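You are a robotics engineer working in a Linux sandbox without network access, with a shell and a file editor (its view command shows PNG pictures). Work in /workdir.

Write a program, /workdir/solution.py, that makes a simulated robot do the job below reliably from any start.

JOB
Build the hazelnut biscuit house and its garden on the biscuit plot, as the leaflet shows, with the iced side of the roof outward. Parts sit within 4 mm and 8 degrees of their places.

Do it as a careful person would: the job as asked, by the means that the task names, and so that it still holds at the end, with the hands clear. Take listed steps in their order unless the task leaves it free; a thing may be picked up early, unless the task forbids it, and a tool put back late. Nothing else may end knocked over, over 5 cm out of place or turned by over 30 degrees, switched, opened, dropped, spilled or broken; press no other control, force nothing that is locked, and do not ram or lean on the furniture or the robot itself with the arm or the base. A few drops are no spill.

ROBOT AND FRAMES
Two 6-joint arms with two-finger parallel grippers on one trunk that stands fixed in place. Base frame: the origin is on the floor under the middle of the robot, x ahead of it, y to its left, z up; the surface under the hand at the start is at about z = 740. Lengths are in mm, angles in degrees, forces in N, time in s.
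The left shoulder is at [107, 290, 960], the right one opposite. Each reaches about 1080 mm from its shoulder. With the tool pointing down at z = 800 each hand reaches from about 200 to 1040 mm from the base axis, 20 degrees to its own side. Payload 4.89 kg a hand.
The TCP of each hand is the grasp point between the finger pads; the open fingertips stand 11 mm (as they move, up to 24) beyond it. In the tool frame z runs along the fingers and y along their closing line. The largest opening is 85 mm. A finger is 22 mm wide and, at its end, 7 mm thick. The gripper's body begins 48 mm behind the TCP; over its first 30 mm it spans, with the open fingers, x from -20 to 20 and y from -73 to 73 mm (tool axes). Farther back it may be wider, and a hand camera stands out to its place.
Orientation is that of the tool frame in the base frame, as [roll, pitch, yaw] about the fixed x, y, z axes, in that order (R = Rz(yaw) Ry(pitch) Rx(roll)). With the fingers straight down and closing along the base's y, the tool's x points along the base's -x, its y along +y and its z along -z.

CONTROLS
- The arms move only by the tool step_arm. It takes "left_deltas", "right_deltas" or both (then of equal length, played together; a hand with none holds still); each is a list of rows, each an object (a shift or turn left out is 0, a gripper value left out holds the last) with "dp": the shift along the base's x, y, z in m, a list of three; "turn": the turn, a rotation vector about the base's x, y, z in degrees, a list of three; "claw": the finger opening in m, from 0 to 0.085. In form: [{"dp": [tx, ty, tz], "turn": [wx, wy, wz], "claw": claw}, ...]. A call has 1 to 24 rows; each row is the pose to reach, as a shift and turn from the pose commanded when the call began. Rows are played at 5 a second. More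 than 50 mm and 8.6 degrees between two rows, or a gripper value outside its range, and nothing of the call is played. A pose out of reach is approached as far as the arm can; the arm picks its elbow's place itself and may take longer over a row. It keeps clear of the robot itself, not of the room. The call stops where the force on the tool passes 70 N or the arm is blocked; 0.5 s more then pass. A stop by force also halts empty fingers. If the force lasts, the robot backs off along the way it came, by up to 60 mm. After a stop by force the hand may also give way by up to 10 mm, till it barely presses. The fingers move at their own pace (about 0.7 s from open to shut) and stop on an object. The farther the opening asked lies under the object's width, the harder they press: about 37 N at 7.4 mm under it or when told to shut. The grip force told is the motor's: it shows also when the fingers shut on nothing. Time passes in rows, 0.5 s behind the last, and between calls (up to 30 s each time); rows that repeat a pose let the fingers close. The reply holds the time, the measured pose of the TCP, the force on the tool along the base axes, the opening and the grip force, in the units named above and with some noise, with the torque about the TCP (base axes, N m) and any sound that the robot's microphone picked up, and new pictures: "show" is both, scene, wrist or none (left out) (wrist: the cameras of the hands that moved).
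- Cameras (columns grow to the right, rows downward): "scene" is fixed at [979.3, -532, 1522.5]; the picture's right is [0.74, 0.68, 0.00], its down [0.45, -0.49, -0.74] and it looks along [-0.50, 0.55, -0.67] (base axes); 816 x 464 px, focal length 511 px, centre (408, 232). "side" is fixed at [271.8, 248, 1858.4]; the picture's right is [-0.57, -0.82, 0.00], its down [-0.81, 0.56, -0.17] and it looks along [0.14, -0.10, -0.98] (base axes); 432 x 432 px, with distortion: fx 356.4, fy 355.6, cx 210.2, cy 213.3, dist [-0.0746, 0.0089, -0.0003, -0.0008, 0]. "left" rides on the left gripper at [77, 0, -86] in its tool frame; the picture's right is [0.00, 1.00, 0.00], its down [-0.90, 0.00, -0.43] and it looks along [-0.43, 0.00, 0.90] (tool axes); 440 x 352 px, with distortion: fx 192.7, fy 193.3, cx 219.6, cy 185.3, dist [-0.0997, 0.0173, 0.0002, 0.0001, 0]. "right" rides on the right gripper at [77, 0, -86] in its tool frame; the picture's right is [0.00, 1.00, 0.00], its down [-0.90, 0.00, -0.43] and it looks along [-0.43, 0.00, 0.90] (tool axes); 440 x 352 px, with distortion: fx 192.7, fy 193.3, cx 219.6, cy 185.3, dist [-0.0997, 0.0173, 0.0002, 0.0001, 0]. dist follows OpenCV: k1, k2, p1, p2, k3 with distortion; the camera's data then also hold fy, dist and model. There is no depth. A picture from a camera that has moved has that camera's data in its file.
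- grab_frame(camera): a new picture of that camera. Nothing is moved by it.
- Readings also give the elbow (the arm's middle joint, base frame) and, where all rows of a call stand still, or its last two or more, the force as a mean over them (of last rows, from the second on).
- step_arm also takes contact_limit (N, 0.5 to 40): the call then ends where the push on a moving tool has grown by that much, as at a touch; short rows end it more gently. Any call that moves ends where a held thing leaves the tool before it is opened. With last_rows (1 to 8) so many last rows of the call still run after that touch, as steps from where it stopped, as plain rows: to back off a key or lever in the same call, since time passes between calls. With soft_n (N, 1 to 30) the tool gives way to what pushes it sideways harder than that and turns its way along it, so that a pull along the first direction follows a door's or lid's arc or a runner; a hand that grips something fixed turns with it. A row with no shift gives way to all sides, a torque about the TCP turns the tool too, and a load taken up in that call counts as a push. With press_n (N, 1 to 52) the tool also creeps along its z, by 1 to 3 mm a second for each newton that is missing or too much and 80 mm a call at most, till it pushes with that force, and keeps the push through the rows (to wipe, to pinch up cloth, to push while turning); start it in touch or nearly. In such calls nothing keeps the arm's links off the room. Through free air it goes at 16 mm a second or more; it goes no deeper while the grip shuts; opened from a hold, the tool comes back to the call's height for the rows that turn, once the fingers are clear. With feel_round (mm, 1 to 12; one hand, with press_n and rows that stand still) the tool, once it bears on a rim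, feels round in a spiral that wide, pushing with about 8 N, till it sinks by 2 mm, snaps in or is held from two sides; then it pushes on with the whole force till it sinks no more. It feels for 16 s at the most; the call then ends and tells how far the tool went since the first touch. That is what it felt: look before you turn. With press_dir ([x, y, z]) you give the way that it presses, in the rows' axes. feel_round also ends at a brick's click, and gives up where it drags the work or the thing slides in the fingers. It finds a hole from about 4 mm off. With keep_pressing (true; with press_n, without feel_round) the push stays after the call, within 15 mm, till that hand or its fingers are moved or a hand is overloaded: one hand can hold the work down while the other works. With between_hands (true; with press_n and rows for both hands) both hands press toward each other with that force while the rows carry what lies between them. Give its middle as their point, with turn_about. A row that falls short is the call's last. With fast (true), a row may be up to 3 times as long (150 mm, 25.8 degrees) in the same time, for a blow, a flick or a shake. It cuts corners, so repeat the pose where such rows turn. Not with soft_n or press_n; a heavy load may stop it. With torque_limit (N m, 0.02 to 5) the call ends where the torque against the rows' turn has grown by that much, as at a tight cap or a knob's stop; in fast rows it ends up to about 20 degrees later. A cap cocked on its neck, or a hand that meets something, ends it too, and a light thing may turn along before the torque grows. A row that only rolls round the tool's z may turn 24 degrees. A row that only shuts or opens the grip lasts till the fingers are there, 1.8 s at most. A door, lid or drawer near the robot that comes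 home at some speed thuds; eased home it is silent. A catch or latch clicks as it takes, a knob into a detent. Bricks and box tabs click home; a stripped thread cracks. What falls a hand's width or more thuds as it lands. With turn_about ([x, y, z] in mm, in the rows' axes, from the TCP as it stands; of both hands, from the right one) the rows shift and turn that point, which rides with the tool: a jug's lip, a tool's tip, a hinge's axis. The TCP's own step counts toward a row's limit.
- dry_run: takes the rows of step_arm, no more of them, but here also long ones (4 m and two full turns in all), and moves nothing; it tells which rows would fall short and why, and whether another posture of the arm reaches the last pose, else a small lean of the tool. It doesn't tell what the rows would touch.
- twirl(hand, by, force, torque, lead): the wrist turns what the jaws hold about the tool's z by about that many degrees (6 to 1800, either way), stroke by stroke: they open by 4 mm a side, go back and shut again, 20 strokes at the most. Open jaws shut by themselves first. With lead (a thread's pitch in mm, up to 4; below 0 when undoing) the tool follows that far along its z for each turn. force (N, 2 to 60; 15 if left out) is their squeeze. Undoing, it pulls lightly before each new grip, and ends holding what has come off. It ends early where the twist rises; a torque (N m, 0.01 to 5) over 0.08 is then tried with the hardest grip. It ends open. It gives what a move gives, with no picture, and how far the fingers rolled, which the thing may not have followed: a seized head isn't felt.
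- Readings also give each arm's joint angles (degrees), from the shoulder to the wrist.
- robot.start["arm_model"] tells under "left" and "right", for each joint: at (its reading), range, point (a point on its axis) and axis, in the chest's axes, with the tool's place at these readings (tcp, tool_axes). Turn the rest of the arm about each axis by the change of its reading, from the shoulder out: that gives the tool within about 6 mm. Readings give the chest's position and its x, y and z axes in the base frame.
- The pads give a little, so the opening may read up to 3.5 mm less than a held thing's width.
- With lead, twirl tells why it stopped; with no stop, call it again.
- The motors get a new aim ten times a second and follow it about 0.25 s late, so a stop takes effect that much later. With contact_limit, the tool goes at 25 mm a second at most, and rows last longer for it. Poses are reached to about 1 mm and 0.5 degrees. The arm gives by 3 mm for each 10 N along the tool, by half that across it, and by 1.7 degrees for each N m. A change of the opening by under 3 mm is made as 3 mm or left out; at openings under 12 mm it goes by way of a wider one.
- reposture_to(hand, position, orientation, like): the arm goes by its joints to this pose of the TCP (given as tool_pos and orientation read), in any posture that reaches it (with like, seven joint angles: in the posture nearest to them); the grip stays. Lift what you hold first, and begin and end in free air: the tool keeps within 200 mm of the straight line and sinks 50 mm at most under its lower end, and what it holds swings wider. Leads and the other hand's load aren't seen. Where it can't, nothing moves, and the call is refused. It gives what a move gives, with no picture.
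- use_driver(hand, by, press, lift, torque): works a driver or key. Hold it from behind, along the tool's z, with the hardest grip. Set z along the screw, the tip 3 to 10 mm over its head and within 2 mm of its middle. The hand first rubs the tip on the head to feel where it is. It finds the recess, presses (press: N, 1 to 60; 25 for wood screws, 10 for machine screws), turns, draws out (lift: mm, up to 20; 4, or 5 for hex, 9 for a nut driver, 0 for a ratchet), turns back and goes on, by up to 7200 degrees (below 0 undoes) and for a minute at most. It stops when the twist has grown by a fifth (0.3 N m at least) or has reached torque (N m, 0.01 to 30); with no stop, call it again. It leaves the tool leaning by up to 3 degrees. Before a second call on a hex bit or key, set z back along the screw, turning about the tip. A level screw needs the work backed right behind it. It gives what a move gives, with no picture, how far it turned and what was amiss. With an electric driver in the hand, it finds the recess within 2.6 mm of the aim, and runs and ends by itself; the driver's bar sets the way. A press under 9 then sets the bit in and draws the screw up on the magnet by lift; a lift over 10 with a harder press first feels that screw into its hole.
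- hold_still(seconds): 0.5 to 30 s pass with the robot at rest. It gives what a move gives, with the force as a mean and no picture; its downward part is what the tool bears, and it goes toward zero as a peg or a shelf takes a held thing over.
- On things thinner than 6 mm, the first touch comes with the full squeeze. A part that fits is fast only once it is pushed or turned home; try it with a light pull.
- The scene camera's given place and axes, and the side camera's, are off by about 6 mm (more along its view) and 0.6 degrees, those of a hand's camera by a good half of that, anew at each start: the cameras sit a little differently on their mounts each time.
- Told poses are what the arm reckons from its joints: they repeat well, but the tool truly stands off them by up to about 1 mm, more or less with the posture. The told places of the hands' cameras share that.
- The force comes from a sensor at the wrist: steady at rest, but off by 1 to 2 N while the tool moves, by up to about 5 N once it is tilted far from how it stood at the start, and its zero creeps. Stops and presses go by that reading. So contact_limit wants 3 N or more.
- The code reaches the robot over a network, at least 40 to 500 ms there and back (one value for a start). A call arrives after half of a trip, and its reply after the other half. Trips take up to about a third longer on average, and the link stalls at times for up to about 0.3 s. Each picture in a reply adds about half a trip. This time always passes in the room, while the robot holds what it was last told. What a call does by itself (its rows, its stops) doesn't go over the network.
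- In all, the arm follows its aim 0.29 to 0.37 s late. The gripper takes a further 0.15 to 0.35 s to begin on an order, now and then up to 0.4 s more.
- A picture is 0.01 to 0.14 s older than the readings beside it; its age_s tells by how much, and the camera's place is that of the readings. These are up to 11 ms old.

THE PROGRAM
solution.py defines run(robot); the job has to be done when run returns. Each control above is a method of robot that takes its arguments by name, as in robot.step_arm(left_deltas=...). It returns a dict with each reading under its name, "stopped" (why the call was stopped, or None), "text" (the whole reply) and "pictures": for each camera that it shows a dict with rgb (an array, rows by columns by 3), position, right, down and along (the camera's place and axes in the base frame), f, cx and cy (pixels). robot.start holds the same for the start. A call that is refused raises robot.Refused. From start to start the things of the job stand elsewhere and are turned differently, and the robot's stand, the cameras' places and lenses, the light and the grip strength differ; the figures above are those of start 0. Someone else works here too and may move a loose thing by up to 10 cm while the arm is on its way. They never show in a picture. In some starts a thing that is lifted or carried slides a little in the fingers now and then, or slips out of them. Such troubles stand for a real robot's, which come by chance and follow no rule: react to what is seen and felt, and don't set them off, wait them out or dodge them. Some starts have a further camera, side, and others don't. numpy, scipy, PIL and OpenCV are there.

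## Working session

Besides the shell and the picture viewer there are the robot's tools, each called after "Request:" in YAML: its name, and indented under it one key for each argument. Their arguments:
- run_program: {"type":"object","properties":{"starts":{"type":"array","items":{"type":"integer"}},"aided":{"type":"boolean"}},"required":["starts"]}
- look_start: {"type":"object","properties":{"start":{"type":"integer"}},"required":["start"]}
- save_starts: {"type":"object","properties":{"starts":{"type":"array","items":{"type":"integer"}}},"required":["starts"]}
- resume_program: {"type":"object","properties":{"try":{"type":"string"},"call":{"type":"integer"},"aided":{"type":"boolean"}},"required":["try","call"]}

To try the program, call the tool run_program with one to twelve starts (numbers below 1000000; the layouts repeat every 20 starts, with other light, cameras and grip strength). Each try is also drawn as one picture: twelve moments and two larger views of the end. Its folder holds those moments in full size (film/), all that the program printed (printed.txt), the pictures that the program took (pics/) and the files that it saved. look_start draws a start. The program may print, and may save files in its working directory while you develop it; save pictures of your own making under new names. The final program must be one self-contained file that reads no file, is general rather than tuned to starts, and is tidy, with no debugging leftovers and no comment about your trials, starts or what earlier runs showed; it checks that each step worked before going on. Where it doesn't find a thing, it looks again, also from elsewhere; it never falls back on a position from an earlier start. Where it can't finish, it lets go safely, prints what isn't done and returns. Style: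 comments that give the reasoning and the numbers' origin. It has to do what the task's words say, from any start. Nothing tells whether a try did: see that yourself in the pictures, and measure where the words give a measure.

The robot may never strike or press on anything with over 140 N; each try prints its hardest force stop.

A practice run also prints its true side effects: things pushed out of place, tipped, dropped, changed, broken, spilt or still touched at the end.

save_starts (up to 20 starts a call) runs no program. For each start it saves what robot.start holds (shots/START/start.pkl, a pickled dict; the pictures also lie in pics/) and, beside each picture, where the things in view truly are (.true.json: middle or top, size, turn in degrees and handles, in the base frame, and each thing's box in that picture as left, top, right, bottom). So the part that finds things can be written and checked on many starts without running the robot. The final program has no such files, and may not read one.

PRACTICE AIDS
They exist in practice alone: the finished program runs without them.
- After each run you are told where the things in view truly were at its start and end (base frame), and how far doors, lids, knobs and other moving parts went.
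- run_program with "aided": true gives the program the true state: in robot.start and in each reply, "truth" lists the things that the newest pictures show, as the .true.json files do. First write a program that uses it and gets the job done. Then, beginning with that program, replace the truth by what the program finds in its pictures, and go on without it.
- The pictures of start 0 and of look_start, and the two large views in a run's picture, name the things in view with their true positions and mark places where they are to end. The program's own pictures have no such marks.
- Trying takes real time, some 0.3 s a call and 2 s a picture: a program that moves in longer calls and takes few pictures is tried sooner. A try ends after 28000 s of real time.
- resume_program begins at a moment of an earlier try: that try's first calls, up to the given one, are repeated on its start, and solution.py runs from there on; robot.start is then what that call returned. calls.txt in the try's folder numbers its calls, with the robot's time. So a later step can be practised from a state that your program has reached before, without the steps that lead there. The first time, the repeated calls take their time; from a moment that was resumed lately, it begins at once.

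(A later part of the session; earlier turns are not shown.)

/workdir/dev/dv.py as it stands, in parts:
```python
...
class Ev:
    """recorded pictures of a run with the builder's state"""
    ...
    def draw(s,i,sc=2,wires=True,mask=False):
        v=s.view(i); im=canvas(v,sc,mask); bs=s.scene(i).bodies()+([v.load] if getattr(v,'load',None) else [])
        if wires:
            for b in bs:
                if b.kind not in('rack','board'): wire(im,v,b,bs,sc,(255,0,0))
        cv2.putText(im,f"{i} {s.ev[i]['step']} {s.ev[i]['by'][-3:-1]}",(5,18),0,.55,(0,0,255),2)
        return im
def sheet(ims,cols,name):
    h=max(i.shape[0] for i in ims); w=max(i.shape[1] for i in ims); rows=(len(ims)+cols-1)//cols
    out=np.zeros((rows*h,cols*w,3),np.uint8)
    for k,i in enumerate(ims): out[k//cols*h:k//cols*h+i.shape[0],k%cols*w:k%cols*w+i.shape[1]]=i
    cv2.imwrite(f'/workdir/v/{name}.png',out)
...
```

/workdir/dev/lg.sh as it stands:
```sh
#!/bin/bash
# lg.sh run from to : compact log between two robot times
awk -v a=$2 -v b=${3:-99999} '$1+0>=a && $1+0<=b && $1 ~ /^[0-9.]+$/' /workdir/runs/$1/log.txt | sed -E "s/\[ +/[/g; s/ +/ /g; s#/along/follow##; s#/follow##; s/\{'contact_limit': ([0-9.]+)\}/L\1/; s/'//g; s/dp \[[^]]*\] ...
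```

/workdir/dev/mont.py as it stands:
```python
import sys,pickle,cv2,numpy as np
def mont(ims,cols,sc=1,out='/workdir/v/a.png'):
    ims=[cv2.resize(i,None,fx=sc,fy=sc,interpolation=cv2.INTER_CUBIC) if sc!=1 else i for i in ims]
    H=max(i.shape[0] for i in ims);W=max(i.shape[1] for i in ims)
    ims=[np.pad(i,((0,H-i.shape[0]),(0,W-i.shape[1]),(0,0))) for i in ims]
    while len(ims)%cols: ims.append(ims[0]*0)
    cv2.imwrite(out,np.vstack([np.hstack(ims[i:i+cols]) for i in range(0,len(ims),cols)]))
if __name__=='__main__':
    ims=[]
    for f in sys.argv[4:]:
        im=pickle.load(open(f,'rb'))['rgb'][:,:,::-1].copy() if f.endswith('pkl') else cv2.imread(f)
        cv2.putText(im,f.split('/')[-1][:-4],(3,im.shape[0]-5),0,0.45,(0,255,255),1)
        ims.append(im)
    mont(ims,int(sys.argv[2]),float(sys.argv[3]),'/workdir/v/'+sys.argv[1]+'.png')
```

```bash
cd /workdir/dev; cat parts/75_look.py; cat dv.py
```

```text
# ----------------------------------------------------------------------------- looking

class Eyes(Arms):
    """Takes pictures and brings the scene up to date with them."""

    def views(self, hand, poses, claw=None):
        """Pictures from those of the poses that the hand can take, each raised if need be."""
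        self.park(self.other(hand))
        obstacles, views = self.scene.obstacles(), []
        for pose in poses:
            for raised in (moved(pose, (0, 0, lift)) for lift in (0, 15, 30, 50, 80)):
                if self.usable(hand, raised, claw or hand.opening, obstacles, 12):
                    way = self.way(hand, raised, claw)
                    if way is not None and self.passable(hand, paced(way, 200)):
                        hand.along(way, 200, claw)
                        views.append(hand.view())
                        break
        return views

    def look_about(self, target, distance, lean, bearing=0):
        """Pictures of a place from above and from four sides, by the hand that has more of them in reach."""
        obstacles, poses = self.scene.obstacles(), {hand: [] for hand in self.hands}
        for hand, spin in itertools.product(self.hands, [(0, 0)] + arc(0, 0, lean, bearing + np.arange(0, 360, 90))):
            options = (viewpoint(target, distance + more, heading, share * np.array(spin))
                       for share, more in ((1, 0), (1, 60), (0.6, 30)) for heading in (0, -50, 50, -100, 100))
            poses[hand] += itertools.islice(
                (pose for pose in options if self.usable(hand, pose, 85, obstacles, 19) and hand.strain(pose) < 4), 1)
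        hand = max(self.hands, key=lambda hand: len(poses[hand]) + hand.sign * target[1] / 1000)
        return self.views(hand, poses[hand], 85)

    def close_views(self, hand, tool, claw):
        """Pictures from either side of a tool pose, and from further spots till there are two."""
        side = 1 if carry(inverse(tool), hand.pose[:3, 3])[1] > 0 else -1
        views = []
        for x, y, z in ((-35, 45, -60), (-35, -45, -60), (-35, 0, -70), (-35, 90, -80), (-35, -90, -80), (0, 0, -120)):
            if len(views) < 2:
                views += self.views(hand, [tool @ shift(x, side * y, z)], claw)
        return views

    def survey(self):
        """Finds the plot and the racks, first in the start's pictures, then in others from high up."""
        scene = self.scene
        views = [hand.view(self.robot.start["pictures"][hand.side]) for hand in self.hands]
        for ahead, bearing in ((520, 0), (680, 35), (None, -35)):
            scene.plot, _ = locate(views, [Body("plot", BISCUIT, np.eye(4))], plot_pattern(), PLOT_TOP)
            scene.racks = [locate(views, parts, parts_pattern(parts), RACK_FLOOR)[0] for parts in scene.packed]
            # The parked left arm then keeps its distance from the wall.
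            self.hands[1].rest_at(np.clip(scene.boards()[:, 1].max() + 65, PARKING - 40, PARKING))
            try:
                for index in (1, 0):
                    self.calibrate(self.hands[index])
                    self.survey_rack(index, bearing)
                return
            except Trouble as trouble:
                if ahead is None:
                    raise
                print(f"Looking again: {trouble}.")
            views = [view for hand in self.hands for view in self.views(
                hand, stance_poses([(ahead, hand.sign * y, TABLE + 350, 0, 0, 0) for y in (70, 330)]), 85)]

    def calibrate(self, hand):
        """Finds how the camera sits on a hand, from views of the plot at several headings and leans."""
        scene = self.scene
        poses = [viewpoint(scene.plot[:3, 3], *pose) for pose in (
            (270, -90, (0, 0)), (260, -45, (-20, 0)), (260, 0, (0, -20)), (210, 0, (0, 0)),
            (260, 45, (20, 0)), (270, 90, (0, 0)))]
        views = self.views(hand, poses)
        plot = scene.ground()[:1]
        fit = Fit(views, plot, scene.bodies(plot), scene.plot)
        # A hand's camera is told to within some 4 mm and 0.4 degrees.
        fit.refine((9, 9, 0, 0, 0, 5), (8, 5, 3, 2, 1.5), mount=(4, 4, 4, 0.6, 0.6, 0.6))
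        if len(views) < 3 or fit.support < 0.7:
            raise Trouble("the plot is not clearly seen")
        hand.mount = hand.mount @ nudge(fit.step[6:])
        scene.plot = levelled(fit.pose, PLOT_TOP)
        hand.tint = hand.tint + colour_cast(views, scene.bodies())

    def fit_rack(self, views, index):
        """The fit of all parts in a rack; its wood is too like the table's to go by."""
        scene = self.scene
        stock = scene.stock(index)
        fit = Fit(views, stock, scene.bodies(stock), scene.racks[index])
        return fit.search(span(12, 2), span(12, 2), [0], [0], [0], span(3, 1)).refine((3, 3, 1.5, 0, 0, 1))

    def survey_rack(self, index, bearing):
        """Measures a rack with the hand on its side, and sees which way the roof panels face."""
        scene = self.scene
        rack = scene.racks[index]
        across = (turn(z=bearing) @ rack)[:2, 1]
        views = self.views(self.hands[index], [viewpoint(carry(rack, (0, 0, 40)), 250, 0, lean * across)
                                               for lean in (-26, 26)])
        fit = self.fit_rack(views, index) if views else None
        if fit is None or fit.support < 0.35:
            raise Trouble("a rack is not clearly seen")
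        scene.racks[index] = levelled(fit.change() @ rack, RACK_FLOOR)
        for entry, roof in zip(scene.packed[index], scene.stock(index)):
            if roof.kind == "roof" and icing(views, roof, scene.bodies([roof])) < 0:
                entry.pose = entry.pose @ turn(z=180)

    def rack_has_moved(self, index):
        """Seeks a rack round its place, since someone may have shifted it."""
        scene, old = self.scene, self.scene.racks[index]
        views = self.look_about(old[:3, 3], 300, 25)
        pattern = parts_pattern(scene.packed[index])
        if not views or not pattern:
            return False
        before = self.fit_rack(views, index)
        scene.racks[index], _ = locate(views, scene.packed[index], pattern, RACK_FLOOR, old)
        after = self.fit_rack(views, index)
        if after.support > max(before.support + 0.15, 0.5):
            scene.racks[index] = levelled(after.change() @ scene.racks[index], RACK_FLOOR)
        else:
            scene.racks[index] = levelled(before.change() @ old, RACK_FLOOR) if before.support > 0.5 else old
        return np.linalg.norm((scene.racks[index] - old)[:3, 3]) > 3

    def sight_plot(self, views, screens=()):
        """Takes the plot's pose as these views have it, since the arms' reckonings differ by a millimetre or two.

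        False if they should show a good length of its edges and do not.
        """
        scene = self.scene
        plot = scene.ground()[:1]
        fit = Fit(views, plot, scene.bodies(plot) + list(screens), scene.plot)
        fit.refine((3, 3, 1, 0.15, 0.15, 1), (5, 3, 2, 1.5))
        if fit.seen > 40 and fit.support >= 0.5:
            scene.plot = levelled(fit.pose, PLOT_TOP)
        return fit.seen <= 40 or fit.support >= 0.5

    def seek_plot(self):
        """Seeks the plot round its place, since someone may have shifted it."""
        scene = self.scene
        for distance, bearing in ((300, 0), (370, 45)):
            old, views = scene.plot, self.look_about(scene.plot[:3, 3], distance, 22, bearing)
            if self.sight_plot(views):
                return
            scene.plot, _ = locate(views, [Body("plot", BISCUIT, np.eye(4))], plot_pattern(), PLOT_TOP, old)
            if self.sight_plot(views):
                return
            scene.plot = old
        raise Trouble("the plot is not found")

    def fit_spare(self, views, body):
        """The fit of a spare part near the pose that it is believed to have."""
        others = self.scene.bodies([body])
        if body in self.scene.loose:                # at most it has been nudged along the table
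            fit = Fit(views, [body], others, frame(body.centre))
            return fit.search(span(6, 1), span(6, 1), [0], [0], [0], span(6, 3)).refine((3, 3, 0.7, 0.5, 0.5, 3))
        if body.kind == "roll":
            fit = Fit(views, [body], others)
            return fit.search(span(4, 1), span(4, 1), span(6, 2), [0], [0], [0]).refine((1.5, 1.5, 3, 1, 1, 0))
        fit = Fit(views, [body], others, body.pose @ shift(z=np.min(body.shape.points[:, 2])))
        if body.kind in RODS:
            return fit.search(span(5, 1), span(5, 1), [0], [0], [0], [0]).refine((2, 2, 1, 1, 1, 1))
        # A panel stands upright between its rails or leans on one of them.
        fit.search(span(6, 1), span(4, 1), [0], [-16, -13, -10, 0, 10, 13, 16], [0], [0])
        return fit.refine((3, 2, 1, 3 if fit.step[3] else 0.5, 0.5, 0.7))

    def fit_held(self, views, hand):
        """The fit of a part in a hand; it may have slid along the pads and swung about the line between them."""
        load, *gripper = hand.bodies()
        others, fits = self.scene.bodies() + gripper, []
        pinch = hand.pose @ shift(z=fingertip(hand.opening) - min(hand.depth / 2, 12))
        for swing in span(45, 15):
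            fit = Fit(views, [load.at(pinch @ turn(y=swing) @ inverse(pinch) @ load.pose)], others, pinch)
            fit.search(span(14, 2), span(1.5, 1.5), span(14, 2), [0], span(7.5, 2.5), [0])
            fits.append(fit.refine((3, 1.5, 3, 2, 4, 2), (4, 3, 2, 1.5)))
        return max(fits, key=worth)

    def review(self, views, newest=None):
        """Counts those built parts as lost that the views do not show at their places."""
        scene = self.scene
        for step, body in zip(list(scene.built), scene.house()):
            fit = Fit(views, [body], scene.bodies([body]))
            if step is newest:                      # it may have stuck on its way in
                out = step.way_out @ step.place[:3, :3] * (step.entry + 1.5)
                fit.search(*(np.linspace(0, far, int(abs(far) / 1.5) + 1) for far in out), [0], [0], [0])
            fit.refine((2, 2, 2, 2, 2, 0 if body.kind in ("post", "roll") else 2))
            if step is newest:
                amiss = fit.seen < 15 or fit.support < 0.45 or not sits(body.at(fit.pose), body.pose)
            else:
                amiss = fit.seen > 15 + body.shape.radius and fit.support < 0.25    # a glimpse edge on tells nothing
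            if amiss or (body.kind == "roof" and icing(views, body, scene.bodies([body])) < -0.05):
                print(f"The {step.name} is not seen at its place.")
                del scene.built[step]
                scene.lost.append(body)

    def find(self, body, rounds):
        """Searches for a lost part round its last place, and at later rounds further off."""
        scene = self.scene
        places = [body.centre[:2]] + [body.centre[:2] + offset for offset in ring(0, 0, 230, 6)] * (rounds > 0)
        for place in places:
            views = self.look_about((*place, PLOT_TOP), 270, 30, 45 * rounds)
            if len(views) < 3:
                continue
            self.sight_plot(views)
            hints = [body] + scene.haunts(body.kind)
            fit = search(views, body.kind, scene.among(scene.bodies()), place, 170, hints)
            if credence(fit) < 0.3:
                continue
            seen = body.at(fit.pose)
            scene.lost.append(seen)                 # so that the hand keeps clear of it while it looks closer
            try:
                views += self.look_about(seen.centre, 180, 35, 45 * rounds + 45)
            finally:
                scene.lost.remove(seen)
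            fit = search(views, body.kind, scene.among(scene.bodies()), seen.centre, 100, hints + [seen])
            if credence(fit) > (0.65 if body.kind == "chimney" else 0.5) and fit.seen > 60:    # rails look like it
                return self.accept(views, body, body.at(fit.pose))
        raise Trouble(f"the {body.kind} is not found")

    def accept(self, views, lost, seen):
        """Takes a part that has been found into the scene: as built if it sits at a place of its kind."""
        scene = self.scene
        if seen.kind == "roof" and icing(views, seen, scene.bodies()) < 0:
            seen = seen.at(seen.pose @ turn(z=180))
        scene.lost.remove(lost)
        for step in STEPS:
            if step.kind == seen.kind and step not in scene.built and sits(seen, scene.plot @ step.place):
                scene.built[step] = step.place
                return
        scene.loose.append(settled(seen, scene.among(scene.bodies())))

    def lookout(self, hand):
        """The other hand's way to a pose from which it sees the held part well, or None."""
        watcher, load = self.other(hand), hand.held
        obstacles, screens = self.scene.obstacles(), self.scene.bodies() + hand.bodies()[1:]
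        points = carry(load.pose, thinned(load.shape.points, 60))
        options = []
        for distance, lean, bearing in itertools.product((210, 270, 330), (30, 44, 58), ring(0, 0, 1, 18)):
            lean = lean * np.array(bearing)
            eye = carry(viewpoint(load.centre, distance, 0, lean), CAMERA[:3, 3])
            sight = points - eye
            seen = np.mean(first_hits(screens, eye, unit(sight))[0] > np.linalg.norm(sight, axis=1) - 1)
            facing = abs(unit(load.centre - eye) @ load.pose[:3, 1])
            options.append((seen * facing * (250 / distance) ** 0.5, distance, lean))
        for _, distance, lean in sorted(options, key=lambda option: -option[0]):
            for heading in (0, -45, 45, -90, 90):
                pose = viewpoint(load.centre, distance, heading, lean)
                if self.usable(watcher, pose, 85, obstacles, 19) and self.elbow_room(watcher, pose) > 60:
                    way = self.way(watcher, pose, room=45)
                    if way is not None:
                        return way
        return None

    def watch(self, hand):
        """Measures with the other hand's camera how a panel has slid and turned between the pads."""
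        scene, watcher = self.scene, self.other(hand)
        if watcher.parked:
            way = self.lookout(hand)
            if way is None:
                return False
            watcher.along(way, 250)
        view, plot = watcher.view(), scene.ground()[:1]
        # The two arms disagree by a millimetre or so; the plot is the mark that they share.
        fit = Fit([view], plot, scene.bodies(plot) + hand.bodies())
        fit.refine((0,) * 6, (5, 3, 2, 1.5), mount=(1.5, 1.5, 1.5, 0.2, 0.2, 0.2))
        view.mount = view.mount @ nudge(fit.step[6:])
        load, *gripper = hand.bodies()
        fit = Fit([view], [load], scene.bodies() + gripper, hand.pose @ shift(z=SHUT_TIP - 12))
        fit.search(span(8, 2), [0], np.arange(-12, hand.depth, 1.5), [0], span(24, 3), [0])
        fit.refine((2, 0.3, 3, 0.3, 3, 0.3))
        if fit.support < 0.6 or fit.seen < 20:
            return False
        hand.load.pose = inverse(hand.pose) @ fit.pose
        return True

import sys,glob,pickle,json,time
import numpy as np, cv2
np.set_printoptions(precision=2,suppress=True,linewidth=170)
_src=''.join(open(f).read() for f in sorted(glob.glob('/workdir/dev/parts/*.py')))
exec(compile(_src,'/workdir/dev/all.py','exec'))
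open('/workdir/dev/all.py','w').write(_src)
sys.path.insert(0,'/workdir/dev')
from mont import mont
def L(f): return pickle.load(open(f if f.startswith('/') else '/workdir/runs/'+f+'.pkl','rb'))
def toolpose(r,h): return frame(r[h+'_tool_pos'],Rotation.from_euler('xyz',r[h+'_orientation'],degrees=True).as_matrix())
def oldview(f,mounts=None):
    p=L(f); r=p['reading']
    h=min(('left','right'),key=lambda h:np.linalg.norm(carry(toolpose(r,h),[77,0,-86])-p['position']))
    v=View(p,np.eye(4) if mounts is None else mounts[h],[(toolpose(r,h),r[h+'_gripper_width'])]); v.hand=h; v.reading=r; v.truth=p.get('truth')
    return v
def canvas(v,sc=3,mask=False):
    im=np.clip(v.rgb,0,255).astype(np.uint8)[:,:,::-1].copy()
    if mask: im[v.clear<.5,0]=140
    return cv2.resize(im,None,fx=sc,fy=sc,interpolation=cv2.INTER_CUBIC)
def dots(im,uv,sc=3,col=(255,0,0),r=1):
    for u in uv:
        if abs(u).max()<2000: cv2.circle(im,tuple(int(x) for x in np.round(((u+.5)*sc-.5)*16)),r*16,col,-1,cv2.LINE_AA,4)
def wire(im,v,b,others=(),sc=3,col=(255,0,0)):
    P=carry(b.pose,b.shape.points); o=v.pose[:3,3]; d=P-o; n=np.linalg.norm(d,axis=1)
    dep,_=first_hits([b]+[x for x in others if x is not b],o,d/n[:,None])
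    dots(im,v.project(P[dep>n-2]),sc,col)
def rect(v,T,ur,vr,S=5,g=10):
    a,b=np.meshgrid(np.arange(ur[0],ur[1],1/S),np.arange(vr[1],vr[0],-1/S))
    m=v.project(carry(T,np.stack([a,b,0*a],-1))).astype(np.float32)
    im=cv2.remap(np.clip(v.rgb,0,255).astype(np.uint8)[:,:,::-1],m,None,cv2.INTER_LANCZOS4)
    if g:
        ov=im.copy()
        for x in range(int(np.ceil(ur[0]/g))*g,ur[1],g): cv2.line(ov,(int((x-ur[0])*S),0),(int((x-ur[0])*S),im.shape[0]),(255,0,0),1)
        for y in range(int(np.ceil(vr[0]/g))*g,vr[1],g): cv2.line(ov,(0,int((vr[1]-y)*S)),(im.shape[1],int((vr[1]-y)*S)),(255,0,0),1)
        im=cv2.addWeighted(im,.7,ov,.3,0)
        for x in range(int(np.ceil(ur[0]/(2*g)))*2*g,ur[1],2*g): cv2.putText(im,str(x),(int((x-ur[0])*S)+2,12),0,.4,(0,0,255))
        for y in range(int(np.ceil(vr[0]/(2*g)))*2*g,vr[1],2*g): cv2.putText(im,str(y),(2,int((vr[1]-y)*S)-2),0,.4,(0,0,255))
    return im
def truthframes(truth):
    g=lambda n:sorted([np.array(t['centre']) for t in truth if t['name']==n],key=lambda c:c[0])
    w=g('biscuit wall')[0];gw=g('window gable')[0]
    ya=np.degrees(np.arctan2(gw[1]-w[1],gw[0]-w[0])); ca=(w+gw)/2
    cr=g('fir tree crown'); po=g('gate post')
    cc=(cr[0]+cr[1])/2
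    d=cc-po[0]; yb=np.degrees(np.arctan2(d[1],d[0])-np.arctan2(-80,255))
    pl=[t for t in truth if t['name']=='biscuit plot'][0]
    return shift(*pl['centre'][:2],760)@turn(z=pl['yaw']),shift(ca[0],ca[1],748)@turn(z=ya),shift(cc[0],cc[1],748)@turn(z=yb)@shift(-127.5)
def truthof(s): return json.load(open(glob.glob(f'/workdir/shots/{s%20}/pics/*scene.true.json')[0]))['things']
def rackparts(A,B):
    S=lambda x,y,z: shift(x,y,z)@turn(z=-90)
    a=[('wall',S(-127.5,0,9)),('wall',S(-76.5,0,9)),('roof',S(-25.5,0,48.5)),('roof',S(25.5,0,48.5)),('doorway gable',S(76.5,0,0)),('window gable',S(127.5,0,0)),('chimney',S(97,-102,9))]
    b=[('roll',shift(-127.5,-32,16)@turn(90)),('door',S(-76.5,-35,9)),('post',S(-127.5,80,9)),('post',S(-76.5,80,9))]+[(k,S(x,y,z)) for k,x,z in (('fence',-25.5,9),('fence',25.5,9),('foot',76.5,9),('crown',127.5,0)) for y in (-50,50)]
    return [part(k,A@T) for k,T in a],[part(k,B@T) for k,T in b]
def pixrays(v,step=1):
    H,W=v.rgb.shape[:2]; uv=grid(np.arange(0,H,step),np.arange(0,W,step))[:,::-1]
    K=np.array([[v.focal[0],0,v.middle[0]],[0,v.focal[1],v.middle[1]],[0,0,1]])
    n=cv2.undistortPointsIter(np.ascontiguousarray(uv).reshape(-1,1,2),K,v.distortion,None,None,(3,30,1e-9)).reshape(-1,2)
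    return unit(np.c_[n,np.ones(len(n))])@v.pose[:3,:3].T,(len(range(0,H,step)),len(range(0,W,step)))
class Ev:
    """recorded pictures of a run with the builder's state"""
    def __init__(s,run):
        d=pickle.load(open(glob.glob(f'/workdir/runs/{run}/events.pkl')[0],'rb')); s.ev=d['events']; s.start=d['start']
    def view(s,i,mount=None):
        e=s.ev[i]; p=dict(e['picture']); p['rgb']=cv2.imdecode(np.frombuffer(p['rgb'],np.uint8),1); h=e['cam']; r=e['readings']
        if h not in('left','right'): return View(p)
        k=int(h=='left')
        v=View(p,e['state']['mounts'][k] if mount is None else mount,[(toolpose(r,h),r[h+'_gripper_width'])],e['state']['tints'][k]); v.tool=toolpose(r,h); v.hand=h
        ld=e['state']['loads'][k]; v.load=ld and part(ld[0],v.tool@ld[1]); v.truth=e['truth']; v.e=e
        return v
    def scene(s,i):
        st=s.ev[i]['state']; sc=Scene(); sc.plot=st['plot']; sc.racks=list(st['racks'])
        sc.built={[x for x in STEPS if x.name==k][0]:v for k,v in st['built'].items()}
        sc.packed=[[part(*x) for x in p] for p in st['packed']]; sc.loose=[Body(x[0],SHAPES[x[0].replace('junk ','')],x[1]) for x in st['loose']]; sc.lost=[part(*x) for x in st.get('lost',[])]
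        return sc
    def draw(s,i,sc=2,wires=True,mask=False):
        v=s.view(i); im=canvas(v,sc,mask); bs=s.scene(i).bodies()+([v.load] if getattr(v,'load',None) else [])
        if wires:
            for b in bs:
                if b.kind not in('rack','board'): wire(im,v,b,bs,sc,(255,0,0))
        cv2.putText(im,f"{i} {s.ev[i]['step']} {s.ev[i]['by'][-3:-1]}",(5,18),0,.55,(0,0,255),2)
        return im
def sheet(ims,cols,name):
    h=max(i.shape[0] for i in ims); w=max(i.shape[1] for i in ims); rows=(len(ims)+cols-1)//cols
    out=np.zeros((rows*h,cols*w,3),np.uint8)
    for k,i in enumerate(ims): out[k//cols*h:k//cols*h+i.shape[0],k%cols*w:k%cols*w+i.shape[1]]=i
    cv2.imwrite(f'/workdir/v/{name}.png',out)
def put(h,pose,w):
    j=np.zeros(7); j[h.real]=h.solve(pose)
    h.readings.update({h.side+'_tool_pos':pose[:3,3],h.side+'_orientation':Rotation.from_matrix(pose[:3,:3]).as_euler('xyz',degrees=True),h.side+'_gripper_width':w,h.side+'_joint angles':j})
class Fake:
    def __init__(s,start): s.start=start
    def dry_run(s,**k): return {'text':'ok'}
    class Refused(Exception): pass
def builder(E,i):
    b=Builder(Fake(E.start)); b.scene=E.scene(i); b.hands[0].readings.update(E.ev[i]['readings']); st=E.ev[i]['state']
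    for h,m,t,l in zip(b.hands,st['mounts'],st['tints'],st['loads']): h.mount=m; h.tint=t; h.load=l and part(*l)
    b.hands[1].rest_at(np.clip(b.scene.boards()[:,1].max()+65,390,430))
    return b
def crops(views,body,known,sc=3,half=None,wires=True):
    ims=[]
    for v in views:
        im=canvas(v,sc)
        if wires:
            for p in pieces([body]): wire(im,v,p,known,sc)
        h=half or int(sc*(body.shape.radius+12)*v.focal[0]/np.linalg.norm(body.centre-v.pose[:3,3]))
        c=((v.project(body.centre)+.5)*sc); 
        ims.append(cv2.resize(cv2.getRectSubPix(im,(2*h,2*h),(float(c[0]),float(c[1]))),(250,250),interpolation=cv2.INTER_AREA))
    return ims
_EV={}
def case(a):
    """builder at the moment after a find; the found part is loose"""
    r,i=a.split(':'); i=int(i); r=r.replace('s','_start')
    if r not in _EV: _EV.clear(); _EV[r]=retint(Ev(r))
    E=_EV[r]; b=builder(E,min(i+1,len(E.ev)-1)); sc=b.scene
    body=([x for x in sc.lost+sc.loose if 'junk' not in x.kind] or sc.loose)[-1]
    if body in sc.lost: sc.lost.remove(body); sc.loose.append(body)
    body.kind=body.kind.replace('junk ','')
    body.pose=settled(settled(body,sc.among(sc.bodies([body]))),sc.among(sc.bodies([body]))).pose
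    for h in b.hands: put(h,h.rest,85); h.load=None
    step=[s for s in STEPS if s.name==E.ev[i]['step']][0]
    return E,b,body,step.after(sc.built)
def retint(E):
    """sets the tints in an older recording"""
    if np.any(E.ev[-1]['state']['tints']): return E
    T=[]
    for h in ('right','left'):
        js=[j for j,e in enumerate(E.ev[:20]) if 'calibrate' in e['by'] and e['cam']==h]
        T.append(colour_cast([E.view(j) for j in js],E.scene(min(20,len(E.ev)-1)).bodies()))
    for e in E.ev: e['state']['tints']=T
    return E
```

```bash
cd /workdir/dev; grep -E "NOTE|=====" /workdir/runs/041_start204/log.txt | awk '$1+0>460' | cut -c1-170; ls /workdir/runs/041_start204; cat /workdir/runs/041_start204/*.json 2>/dev/null | head -c 300
```

```text
  466.3 ===== left fir foot
  497.5 NOTE Left fir foot: the foot slipped out of the fingers.
  515.9 NOTE Left fir foot: the foot is not found.
  589.4 NOTE found foot [599. 353. 753.] up [ 0.01 -0.92  0.39] err None pictures to 84
  589.4 ===== left fir foot
  604.1 NOTE relay None
  627.3 NOTE Left fir foot: the foot is not where it was.
  651.0 NOTE Left fir foot: the foot is not found.
  786.5 NOTE Left fir foot: the foot is not found.
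  988.0 NOTE found foot [578. 170. 773.] up [ 0.58 -0.05 -0.81] err None pictures to 166
  988.0 ===== left fir foot
 1003.4 NOTE relay None
 1003.4 NOTE Left fir foot: no hold fits on the foot as it lies.
 1101.1 NOTE Left fir foot: the foot is not found.
 1235.3 NOTE Left fir foot: the foot is not found.
 1491.8 NOTE found foot [578. 170. 773.] up [ 0.59 -0.05 -0.8 ] err None pictures to 256
 1491.8 NOTE Left fir foot: the foot may not lie as it was seen.
 1527.7 NOTE found foot [599. 353. 754.] up [ 0.   -0.92  0.4 ] err None pictures to 263
 1527.7 ===== left fir foot
 1542.5 NOTE relay None
 1542.5 NOTE Left fir foot: no hold fits on the foot as it lies.
 1636.7 NOTE Left fir foot: the foot is not found.
 1794.1 NOTE Left fir foot: the foot is not found.
 1854.7 NOTE found foot [579. 170. 774.] up [ 0.6  -0.06 -0.8 ] err None pictures to 320
 1854.7 ===== left fir foot
 1868.1 NOTE relay None
 1868.1 NOTE Left fir foot: no hold fits on the foot as it lies.
 1958.6 NOTE Left fir foot: the foot is not found.
 2075.0 NOTE found foot [578. 169. 775.] up [0.08 0.06 0.99] err None pictures to 356
 2075.0 ===== left fir foot
 2141.3 ===== right fir foot
 2150.6 NOTE relay None
 2173.2 NOTE Right fir foot: the rack has been moved.
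 2179.8 ===== right fir foot
 2186.2 NOTE relay None
 2208.6 NOTE Right fir foot: the foot is not where it was.
 2230.7 NOTE Right fir foot: the foot is not found.
 2421.7 NOTE Right fir foot: the foot is not found.
 2628.9 NOTE Right fir foot: the foot is not found.
 2628.9 NOTE Giving up after repeated tries.
 2638.2 NOTE Not done: right fir foot, left fir crown, right fir crown, left side fence, right side fence, left front fence, right front fence, left gate post, right gate
calls.txt
events.pkl
film
film.png
log.txt
pics
printed.txt
solution.py
```

```bash
cd /workdir/dev; cat > t.py <<'E'
from dv import *
E=Ev('041_start204')
for i in (63,81,84,85,86,165,166,355,356):
    pass
ims=[E.draw(i,1) for i in (63,81,84,85,87,166,263,355,356)]
sheet(ims,3,'a')
E
python t.py; ls /workdir/runs/041_start204/film; tail -30 /workdir/runs/041_start204/printed.txt | cut -c1-200
```

```text
00_0s.png
01_54s.png
02_131s.png
03_209s.png
04_414s.png
05_638s.png
06_881s.png
07_1087s.png
08_1502s.png
09_1877s.png
10_2438s.png
11_2638s.png
Not done: right fir foot, left fir crown, right fir crown, left side fence, right side fence, left front fence, right front fence, left gate post, right gate post.
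```

View /workdir/v/a.png

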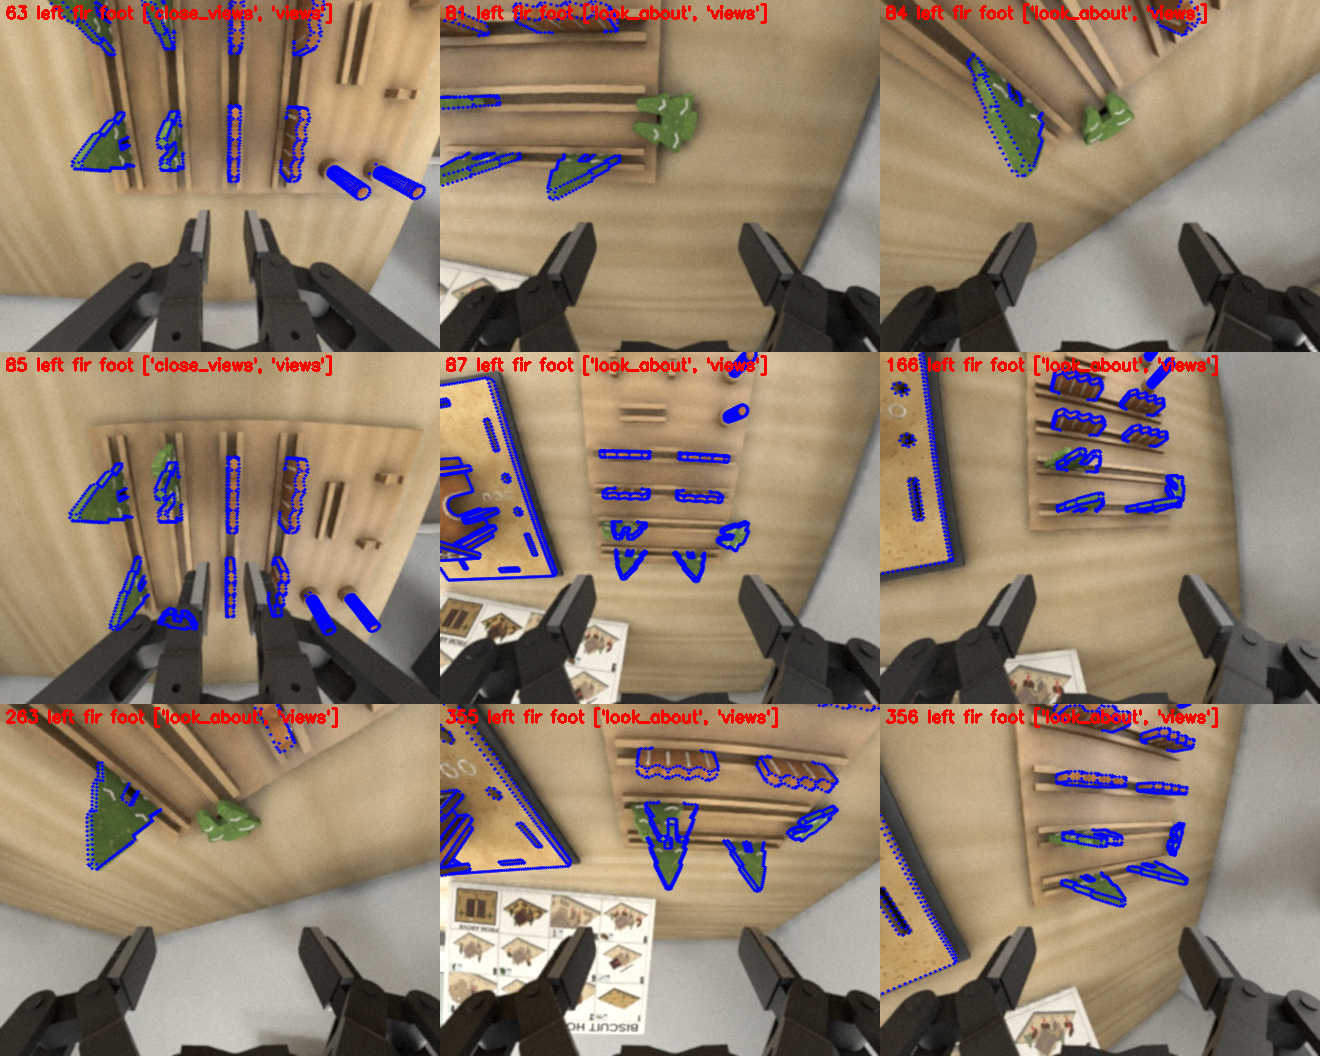

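```bash
cd /workdir/dev; cat parts/78_choose.py; W=170 ./lg.sh 041_start204 2141 2215
```

```text
# ----------------------------------------------------------------------------- choosing holds

TIP_GAP = 5.0                                       # the opening with which the fingertips press on a part to slide it
Hold = collections.namedtuple("Hold", "merit hand grasp tool")


def best_first(holds):
    return sorted(holds, key=lambda hold: -hold.merit)


class Planner(Eyes):
    """Chooses among holds by merit, of which one point is worth about a millimetre more room for the fingers."""

    def __init__(self, robot):
        super().__init__(robot)
        self.failed = []                            # tool poses at which picking or placing has failed

    def failures(self, tool):
        """How often a hold much like this one has failed."""
        return sum(abs(tool - old)[:3, :3].max() < 0.15 and np.linalg.norm((tool - old)[:3, 3]) < 8
                   for old in self.failed)

    def placings(self, step, fallen=()):
        """The holds that fit at a part's place, with room to let go."""
        scene, holds, grasps = self.scene, [], placing_grasps(step)
        if fallen and step.kind not in RODS:        # as it lies, it may have to be taken at a slant
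            grasps += [Grasp(pinch.pose, pinch.width, pinch.merit - 8, pinch.open - pinch.width)
                       for pinch in face_pinches(step.kind) + edge_pinches(step.kind)]
        target, obstacles = part(step.kind, scene.plot @ step.release), scene.obstacles(fallen)
        for grasp, flip in itertools.product(grasps, symmetries(target)):
            tool = target.pose @ flip @ grasp.pose
            if tool[2, 2] > -0.5:
                continue
            room = min(obstacles.clearance(tool @ shift(z=-back), grasp.width + slack)
                       for back, slack in ((0, 0), (0, step.slack), (30, step.slack)))
            eye = carry(inverse(scene.plot) @ tool, (90, 0, 0))     # over the plot it sees more of it
            for hand in self.hands:
                if room >= 0 and self.usable(hand, tool, grasp.width, obstacles, 0):
                    merit = (grasp.merit + min(room, 4) - np.linalg.norm(eye[:2]) / 100
                             - 12 * tool[:3, 2] @ target.pose[:3, 2] - 3 * self.failures(tool)
                             - hand.strain(tool, moved(tool, (0, 0, step.entry + 45))))
                    holds += [Hold(merit, hand, grasp, tool)] * bool(np.isfinite(merit))
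        return best_first(holds)

    def picks(self, body, grasps):
        """The holds, of those given with their turned twins, that fit on a part where it is: (given, hold)."""
        obstacles, picks = self.scene.obstacles([body]), []
        for given, flip in itertools.product(grasps, symmetries(body)):
            grasp = given.turned(flip)
            tool = body.pose @ grasp.pose
            if tool[2, 2] > -0.45 or obstacles.clearance(tool, grasp.width) < 0.3:
                continue
            down, *above = (obstacles.clearance(grasp.backed(tool, by), grasp.open) for by in (0, 4, 18, 35))
            if min(down, *above) < 0.3:
                continue
            for hand in self.hands:
                if self.usable(hand, tool, grasp.open, obstacles, 0):
                    merit = (min(*above, 4) - 3 * self.failures(tool) + hand.sign * tool[1, 3] / 200
                             - hand.strain(tool, grasp.backed(tool, 60)))
                    picks += [(given, Hold(merit, hand, grasp, tool))] * bool(np.isfinite(merit))
        return picks

    def direct(self, bodies, placings):
        """The best spare part that one hand can both pick and place: (part, pick, placing), or None."""
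        choices = []
        for body in bodies:
            for given, pick in self.picks(body, list(dict.fromkeys(placing.grasp for placing in placings))):
                for placing in (p for p in placings if p.grasp is given and p.hand is pick.hand):
                    way = pick.hand.stance(placing.tool) - pick.hand.stance(pick.tool)
                    effort = (np.linalg.norm(way[:2]) + 3 * abs(way[5])) / 200
                    choices.append((placing.merit + pick.merit - effort, body, pick, placing))
        return max(choices, key=lambda choice: choice[0])[1:] if choices else None

    def rescues(self, body):
        """All holds that fit on a fallen part."""
        return best_first(pick._replace(merit=pick.merit + pick.grasp.merit - 4 * pick.tool[2, 2])
                          for _, pick in self.picks(body, rescue_grasps(body.kind)))

    def roomy_poses(self, body, offsets, headings):
        """Poses of a part laid flat at some offsets, the roomiest first and at least 25 mm apart."""
        scene, options, kept = self.scene, [], []
        obstacles = scene.among(scene.bodies([body]) + [part(scene.step.kind, scene.plot @ scene.step.place)])
        for heading in headings:
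            flat = turned_about_centre(laid_flat(body), (0, 0, heading))
            levels, costs = obstacles.crowding(carry(flat.pose, thinned(body.shape.core, 150)) + offsets[:, None])
            lifts = levels - carry(flat.pose, body.shape.points)[:, 2].min()
            costs = costs + np.linalg.norm(offsets, axis=1) / 30 + abs(heading) / 45
            options += [(costs[k], moved(flat.pose, offsets[k] + UP * lifts[k])) for k in np.argsort(costs)[:150]]
        for _, pose in sorted(options, key=lambda option: option[0]):
            if all(np.linalg.norm(np.hstack(between(pose, other))) > 25 for other in kept):
                kept.append(pose)
        return kept

    def would_serve(self, body, pose, placings):
        """Whether a fallen part could be picked up and placed if it lay at another pose."""
        actual, body.pose = body.pose, pose
        choice = self.relay(body, self.rescues(body), placings) or self.direct([body], placings)
        body.pose = actual
        return choice is not None

    def clearing(self, body, picks, placings):
        """How to put a cramped part back in its rack or at a roomy spot: (pick, the tool's pose there), or None."""
        obstacles = self.scene.obstacles([body])
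        slots = [slot.pose @ flip for slot in self.scene.slots(body.kind) for flip in symmetries(body)
                 if all(other.distance(carry(slot.pose, slot.shape.core)).min() > 0 for other in obstacles.bodies)]
        spots = self.roomy_poses(body, grid(span(300, 10), span(300, 10), [0]), (0, -45, 45, -90, 90))
        for pose in slots + spots[:20]:
            for pick in picks[:20]:
                tool = pose @ pick.grasp.pose
                if (tool[2, 2] < -0.45 and self.usable(pick.hand, tool, pick.grasp.open, obstacles, 0)
                        and pick.hand.strain(tool) < 4):
                    if self.would_serve(body, pose, placings):
                        return pick, tool
                    break
        return None

    def sliding(self, body, placings):
        """How shut fingers can press on a part and slide it to a better spot: (hand, tool, shift), or None."""
        obstacles, everything = self.scene.obstacles([body]), self.scene.obstacles()
        core, rim = (carry(body.pose, thinned(points, 150)) for points in (body.shape.core, body.shape.points))
        offsets = np.array([(x, y, 0) for radius in (20, 45, 75, 110) for x, y in ring(0, 0, radius, 24)])
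        swept = rim + UP + offsets[:, None, None] * np.linspace(0, 1, 20)[:, None, None]
        gaps = np.array([other.distance(swept).min(2) for other in obstacles.bodies])
        free = (gaps > np.minimum(gaps[..., :1], 0) - 0.8).all((0, 2))
        # If it is hemmed in all round, a short drag may still change how it lies.
        poses = self.roomy_poses(body, offsets[free] if free.any() else offsets[:24] / 2, (0,))[:10]
        spots = core[np.argsort(np.linalg.norm(core - core.mean(0), axis=1))[np.array([0, 1, 3, 6]) * len(core) // 10]]
        leans = [(0, 0)] + ring(0, 0, 25, 8) + ring(0, 0, 45, 8)
        for pose in sorted(poses, key=lambda pose: not self.would_serve(body, pose, placings)):
            by = (body.at(pose).centre - body.centre) * (1, 1, 0)
            # Best with the fingers side by side to the way, so that a rod lies between their tips.
            headings = np.degrees(np.arctan2(by[1], by[0])) + np.array([0, 180, 90, -90, 45, -45])
            for lean, spot, heading, hand in itertools.product(leans, spots, headings, self.hands):
                tool = stance_poses([*spot, *lean, heading])[0] @ shift(z=-SHUT_TIP - 6)
                if (all(self.usable(hand, moved(tool, by * share), TIP_GAP, obstacles, 1) for share in (0, 0.3, 0.6, 1))
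                        and everything.clearance(tool @ shift(z=-12), TIP_GAP) > 0 and hand.strain(tool) < 4):
                    return hand, tool, by
        return None

    def relay(self, body, picks, placings):
        """How one hand picks up a fallen part and the other takes it over: (pick, give, take, placing), or None."""
        pairs = [(pick, placing.grasp.turned(flip), placing) for pick in picks[:60] for placing in placings[:150]
                 for flip in symmetries(body) if pick.hand is not placing.hand]
        pairs = [(pick, grasp, placing) for pick, grasp, placing in pairs
                 if -0.75 < pick.grasp.pose[:3, 2] @ grasp.pose[:3, 2] < 0.7]        # 45 to 140 degrees apart
        pairs.sort(key=lambda pair: -pair[0].merit - pair[2].merit / 2)
        room = functools.lru_cache(None)(room_beside)
        for least in (6, 3):
            fitting = (pair for pair in pairs[:4000] if room(pair[0].grasp, pair[1]) >= least)
            for pick, grasp, placing in itertools.islice(fitting, 12):
                pose = self.meeting(body, pick, grasp, placing)
                if pose is not None:
                    return (pick, pick._replace(tool=pose @ pick.grasp.pose),
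                            Hold(0, placing.hand, grasp, pose @ grasp.pose), placing)
        return None

    def meeting(self, body, pick, grasp, placing):
        """The part's pose for a handover: low over a free spot, each hand leaning in from its own side."""
        giver, taker, obstacles = pick.hand, placing.hand, self.scene.obstacles([body])
        heights, hazard = obstacles.heights(15), obstacles.hazards()
        a, b = pick.grasp.pose[:3, 2], grasp.pose[:3, 2]
        middle, across = unit(a + b), unit(a - b)
        own = frame(body.shape.centre, np.c_[across, np.cross(middle, across), middle])
        upright = frame(axes=[[0, taker.sign, 0], [taker.sign, 0, 0], [0, 0, -1]])
        outline = thinned(body.shape.points, 80)
        cloud = np.vstack([outline] + [carry(g.pose, gripper_points(g.open)[::4]) for g in (pick.grasp, grasp)])
        spots, options = grid(np.arange(380, 760, 40), span(400, 40), [0]), []
        for roll, pitch, yaw in itertools.product(span(15, 15), span(20, 20), span(70, 35)):
            pose = turn(z=yaw) @ turn(roll) @ turn(y=pitch) @ upright @ inverse(own)
            points = carry(pose, cloud) + spots[:, None]
            cells = obstacles.cells(points)
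            lifts = (heights[cells] + 22 - points[..., 2]).max(1)
            costs = ((lifts + points[:, :80, 2].min(1) - TABLE) / 25 + hazard[cells][:, :80].mean(1)
                     + cdist(spots[:, :2], [pick.tool[:2, 3], placing.tool[:2, 3]]).sum(1) / 300
                     + (abs(roll) + abs(pitch) + abs(yaw) / 2) / 40)
            options += [(costs[k], moved(pose, spots[k] + (0, 0, lifts[k]))) for k in np.argsort(costs)[:30]]
        for _, pose in sorted(options, key=lambda option: option[0])[:500:2]:
            give, take = pose @ pick.grasp.pose, pose @ grasp.pose
            if (giver.strain(give) < 3 and taker.strain(take) < 3
                    and apart(giver.figure(giver.solve(give)), taker.figure(taker.solve(take))) > 20
                    and all(self.usable(hand, tool @ shift(z=-back), 40, obstacles, 8)
                            for hand, tool in ((giver, give), (taker, take)) for back in (0, 100))
                    and self.can_meet(giver, give, taker, take)):
                return pose
        return None

    def can_meet(self, giver, give, taker, take):
        """Asks the robot whether its parked arms can come to these poses, one after the other."""
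        def line(hand, pose):
            return list(stance_poses(np.linspace(hand.stance(), hand.stance(pose), 9)[1:]))

        first = line(giver, give) + [give] * 9
        second = [taker.pose] * 8 + line(taker, take @ shift(z=-70)) + [take]
        return "fall short" not in self.robot.dry_run(**giver.rows(first), **taker.rows(second))["text"]


def room_beside(give, take):
    """The least gap between two hands on one part, as the one comes and the other leaves."""
    def gap(standing, width, moving, ways):
        hand = [Body("hand", shape, standing.pose) for shape in gripper_shapes(round(width))]
        near = Obstacles(hand, -1e4, np.zeros((1, 3)))
        return min(near.clearance(moving.backed(moving.pose, by), moving.open) for by in ways)

    least = gap(give, give.width, take, (0,))
    return least if least < 3 else min(least, gap(give, give.width, take, (15, 35)),
                                       gap(take, take.width, give, (0, 12, 30)))

 2141.3 #1289 picture 363 right build/close_views/views/view
 2141.3 icing 0.11982414068745004
 2141.3 icing 0.0
 2141.3 ===== right fir foot
 2141.3 #1290 r travel 17 -> [349.6 -430.4 1100.6] [-179.9 -0.1 179.9] F [-0.9 0.4 -0.1] w 85.1 0.0 
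 2150.6 NOTE relay None
 2150.6 #1292 l views 14 -> [530.4 152.3 856.5] [-179.9 -0.1 87.8] F [-1.5 0.6 -0.6] w 21.7 0.0 
 2156.8 #1293 picture 364 left seize/close_views/views/view
 2156.8 #1295 l views 5 -> [620.6 148.1 856.5] [-179.9 -0.1 87.8] F [-1.5 0.1 -0.8] w 21.7 0.1 
 2158.9 #1296 picture 365 left seize/close_views/views/view
 2158.9 #1298 l views 14 -> [539.8 238.5 959.7] [-179.9 0.2 -179.9] F [-1. -0.1 -0.8] w 85.1 0.0 
 2163.1 #1299 picture 366 left rack_has_moved/look_about/views/view
 2163.1 #1301 l views 6 -> [539.7 148.1 939.6] [154.7 0.2 179.8] F [-0.8 1.3 -0.3] w 85.1 0.0 
 2165.5 #1302 picture 367 left rack_has_moved/look_about/views/view
 2165.5 #1304 l views 7 -> [626. 238.7 923.7] [-179.8 -25.1 179.9] F [-1.9 0.1 -0.2] w 85.1 0.0 
 2168.2 #1305 picture 368 left rack_has_moved/look_about/views/view
 2168.2 #1307 l views 7 -> [535.9 300. 980.5] [-165.1 -0.2 -179.9] F [-1.5 -0.1 -1. ] w 85.1 0.0 
 2170.7 #1308 picture 369 left rack_has_moved/look_about/views/view
 2170.7 #1310 l views 7 -> [447. 239. 955.7] [179.9 25.1 179.9] F [-0.6 0.3 -0.6] w 85.1 0.0 
 2173.2 #1311 picture 370 left rack_has_moved/look_about/views/view
 2173.2 !!!!! TROUBLE the rack has been moved
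 2173.2 NOTE Right fir foot: the rack has been moved.
 2173.2 #1313 l straight 9 -> [427.8 238.7 1036.4] [179.9 25.1 179.9] F [-0.9 -0.1 -1.7] w 85.1 0.1 
 2179.8 ===== right fir foot
 2179.8 #1314 l travel 8 -> [350.4 420.3 1100.5] [-179.7 -0.1 -179.8] F [-1.4 -0.1 -0.6] w 85.1 0.1 
 2186.2 NOTE relay None
 2186.2 #1316 l views 14 -> [539.2 151.2 856.7] [179.9 -0.2 88.8] F [-1.8 0.4 -0.5] w 20.3 0.0 
 2192.2 #1317 picture 371 left seize/close_views/views/view
 2192.2 #1319 l views 5 -> [630.4 150.1 856.2] [179.9 -0.1 88.8] F [-1.5 0.5 -0.7] w 20.3 0.1 
 2194.4 #1320 picture 372 left seize/close_views/views/view
 2194.4 #1322 l views 14 -> [547.2 237.3 958.9] [-179.8 0.4 180. ] F [-1.1 0.2 -1.1] w 85.1 0.1 
 2198.5 #1323 picture 373 left rack_has_moved/look_about/views/view
 2198.5 #1325 l views 6 -> [547.7 146.7 939.8] [154.8 -0.2 180. ] F [-1.1 1.2 -0.1] w 85.1 0.1 
 2200.9 #1326 picture 374 left rack_has_moved/look_about/views/view
 2200.9 #1328 l views 7 -> [633.8 238. 924.4] [-179.8 -24.7 180. ] F [-1.4 0.2 -0.5] w 85.1 0.1 
 2203.5 #1329 picture 375 left rack_has_moved/look_about/views/view
 2203.5 #1331 l views 7 -> [543.7 298.4 980.3] [-165.2 -0.2 179.8] F [-1. 0.2 -1. ] w 85.1 0.1 
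 2206.0 #1332 picture 376 left rack_has_moved/look_about/views/view
 2206.0 #1334 l views 7 -> [455.4 238.1 955.9] [-179.9 25.2 -180. ] F [-1.2 0.4 -1.4] w 85.1 0.0 
 2208.6 #1335 picture 377 left rack_has_moved/look_about/views/view
 2208.6 !!!!! TROUBLE the foot is not where it was
 2208.6 NOTE Right fir foot: the foot is not where it was.
 2208.6 #1337 l straight 9 -> [435.4 237.7 1036.3] [-179.9 25.2 179.9] F [-1.3 0.4 -1.7] w 85.1 0.0 
 2214.6 #1339 l views 8 -> [627.4 185.5 941.6] [179.9 -0.1 -180. ] F [-1.9 0.5 -0.6] w 85.1 0.0 
```

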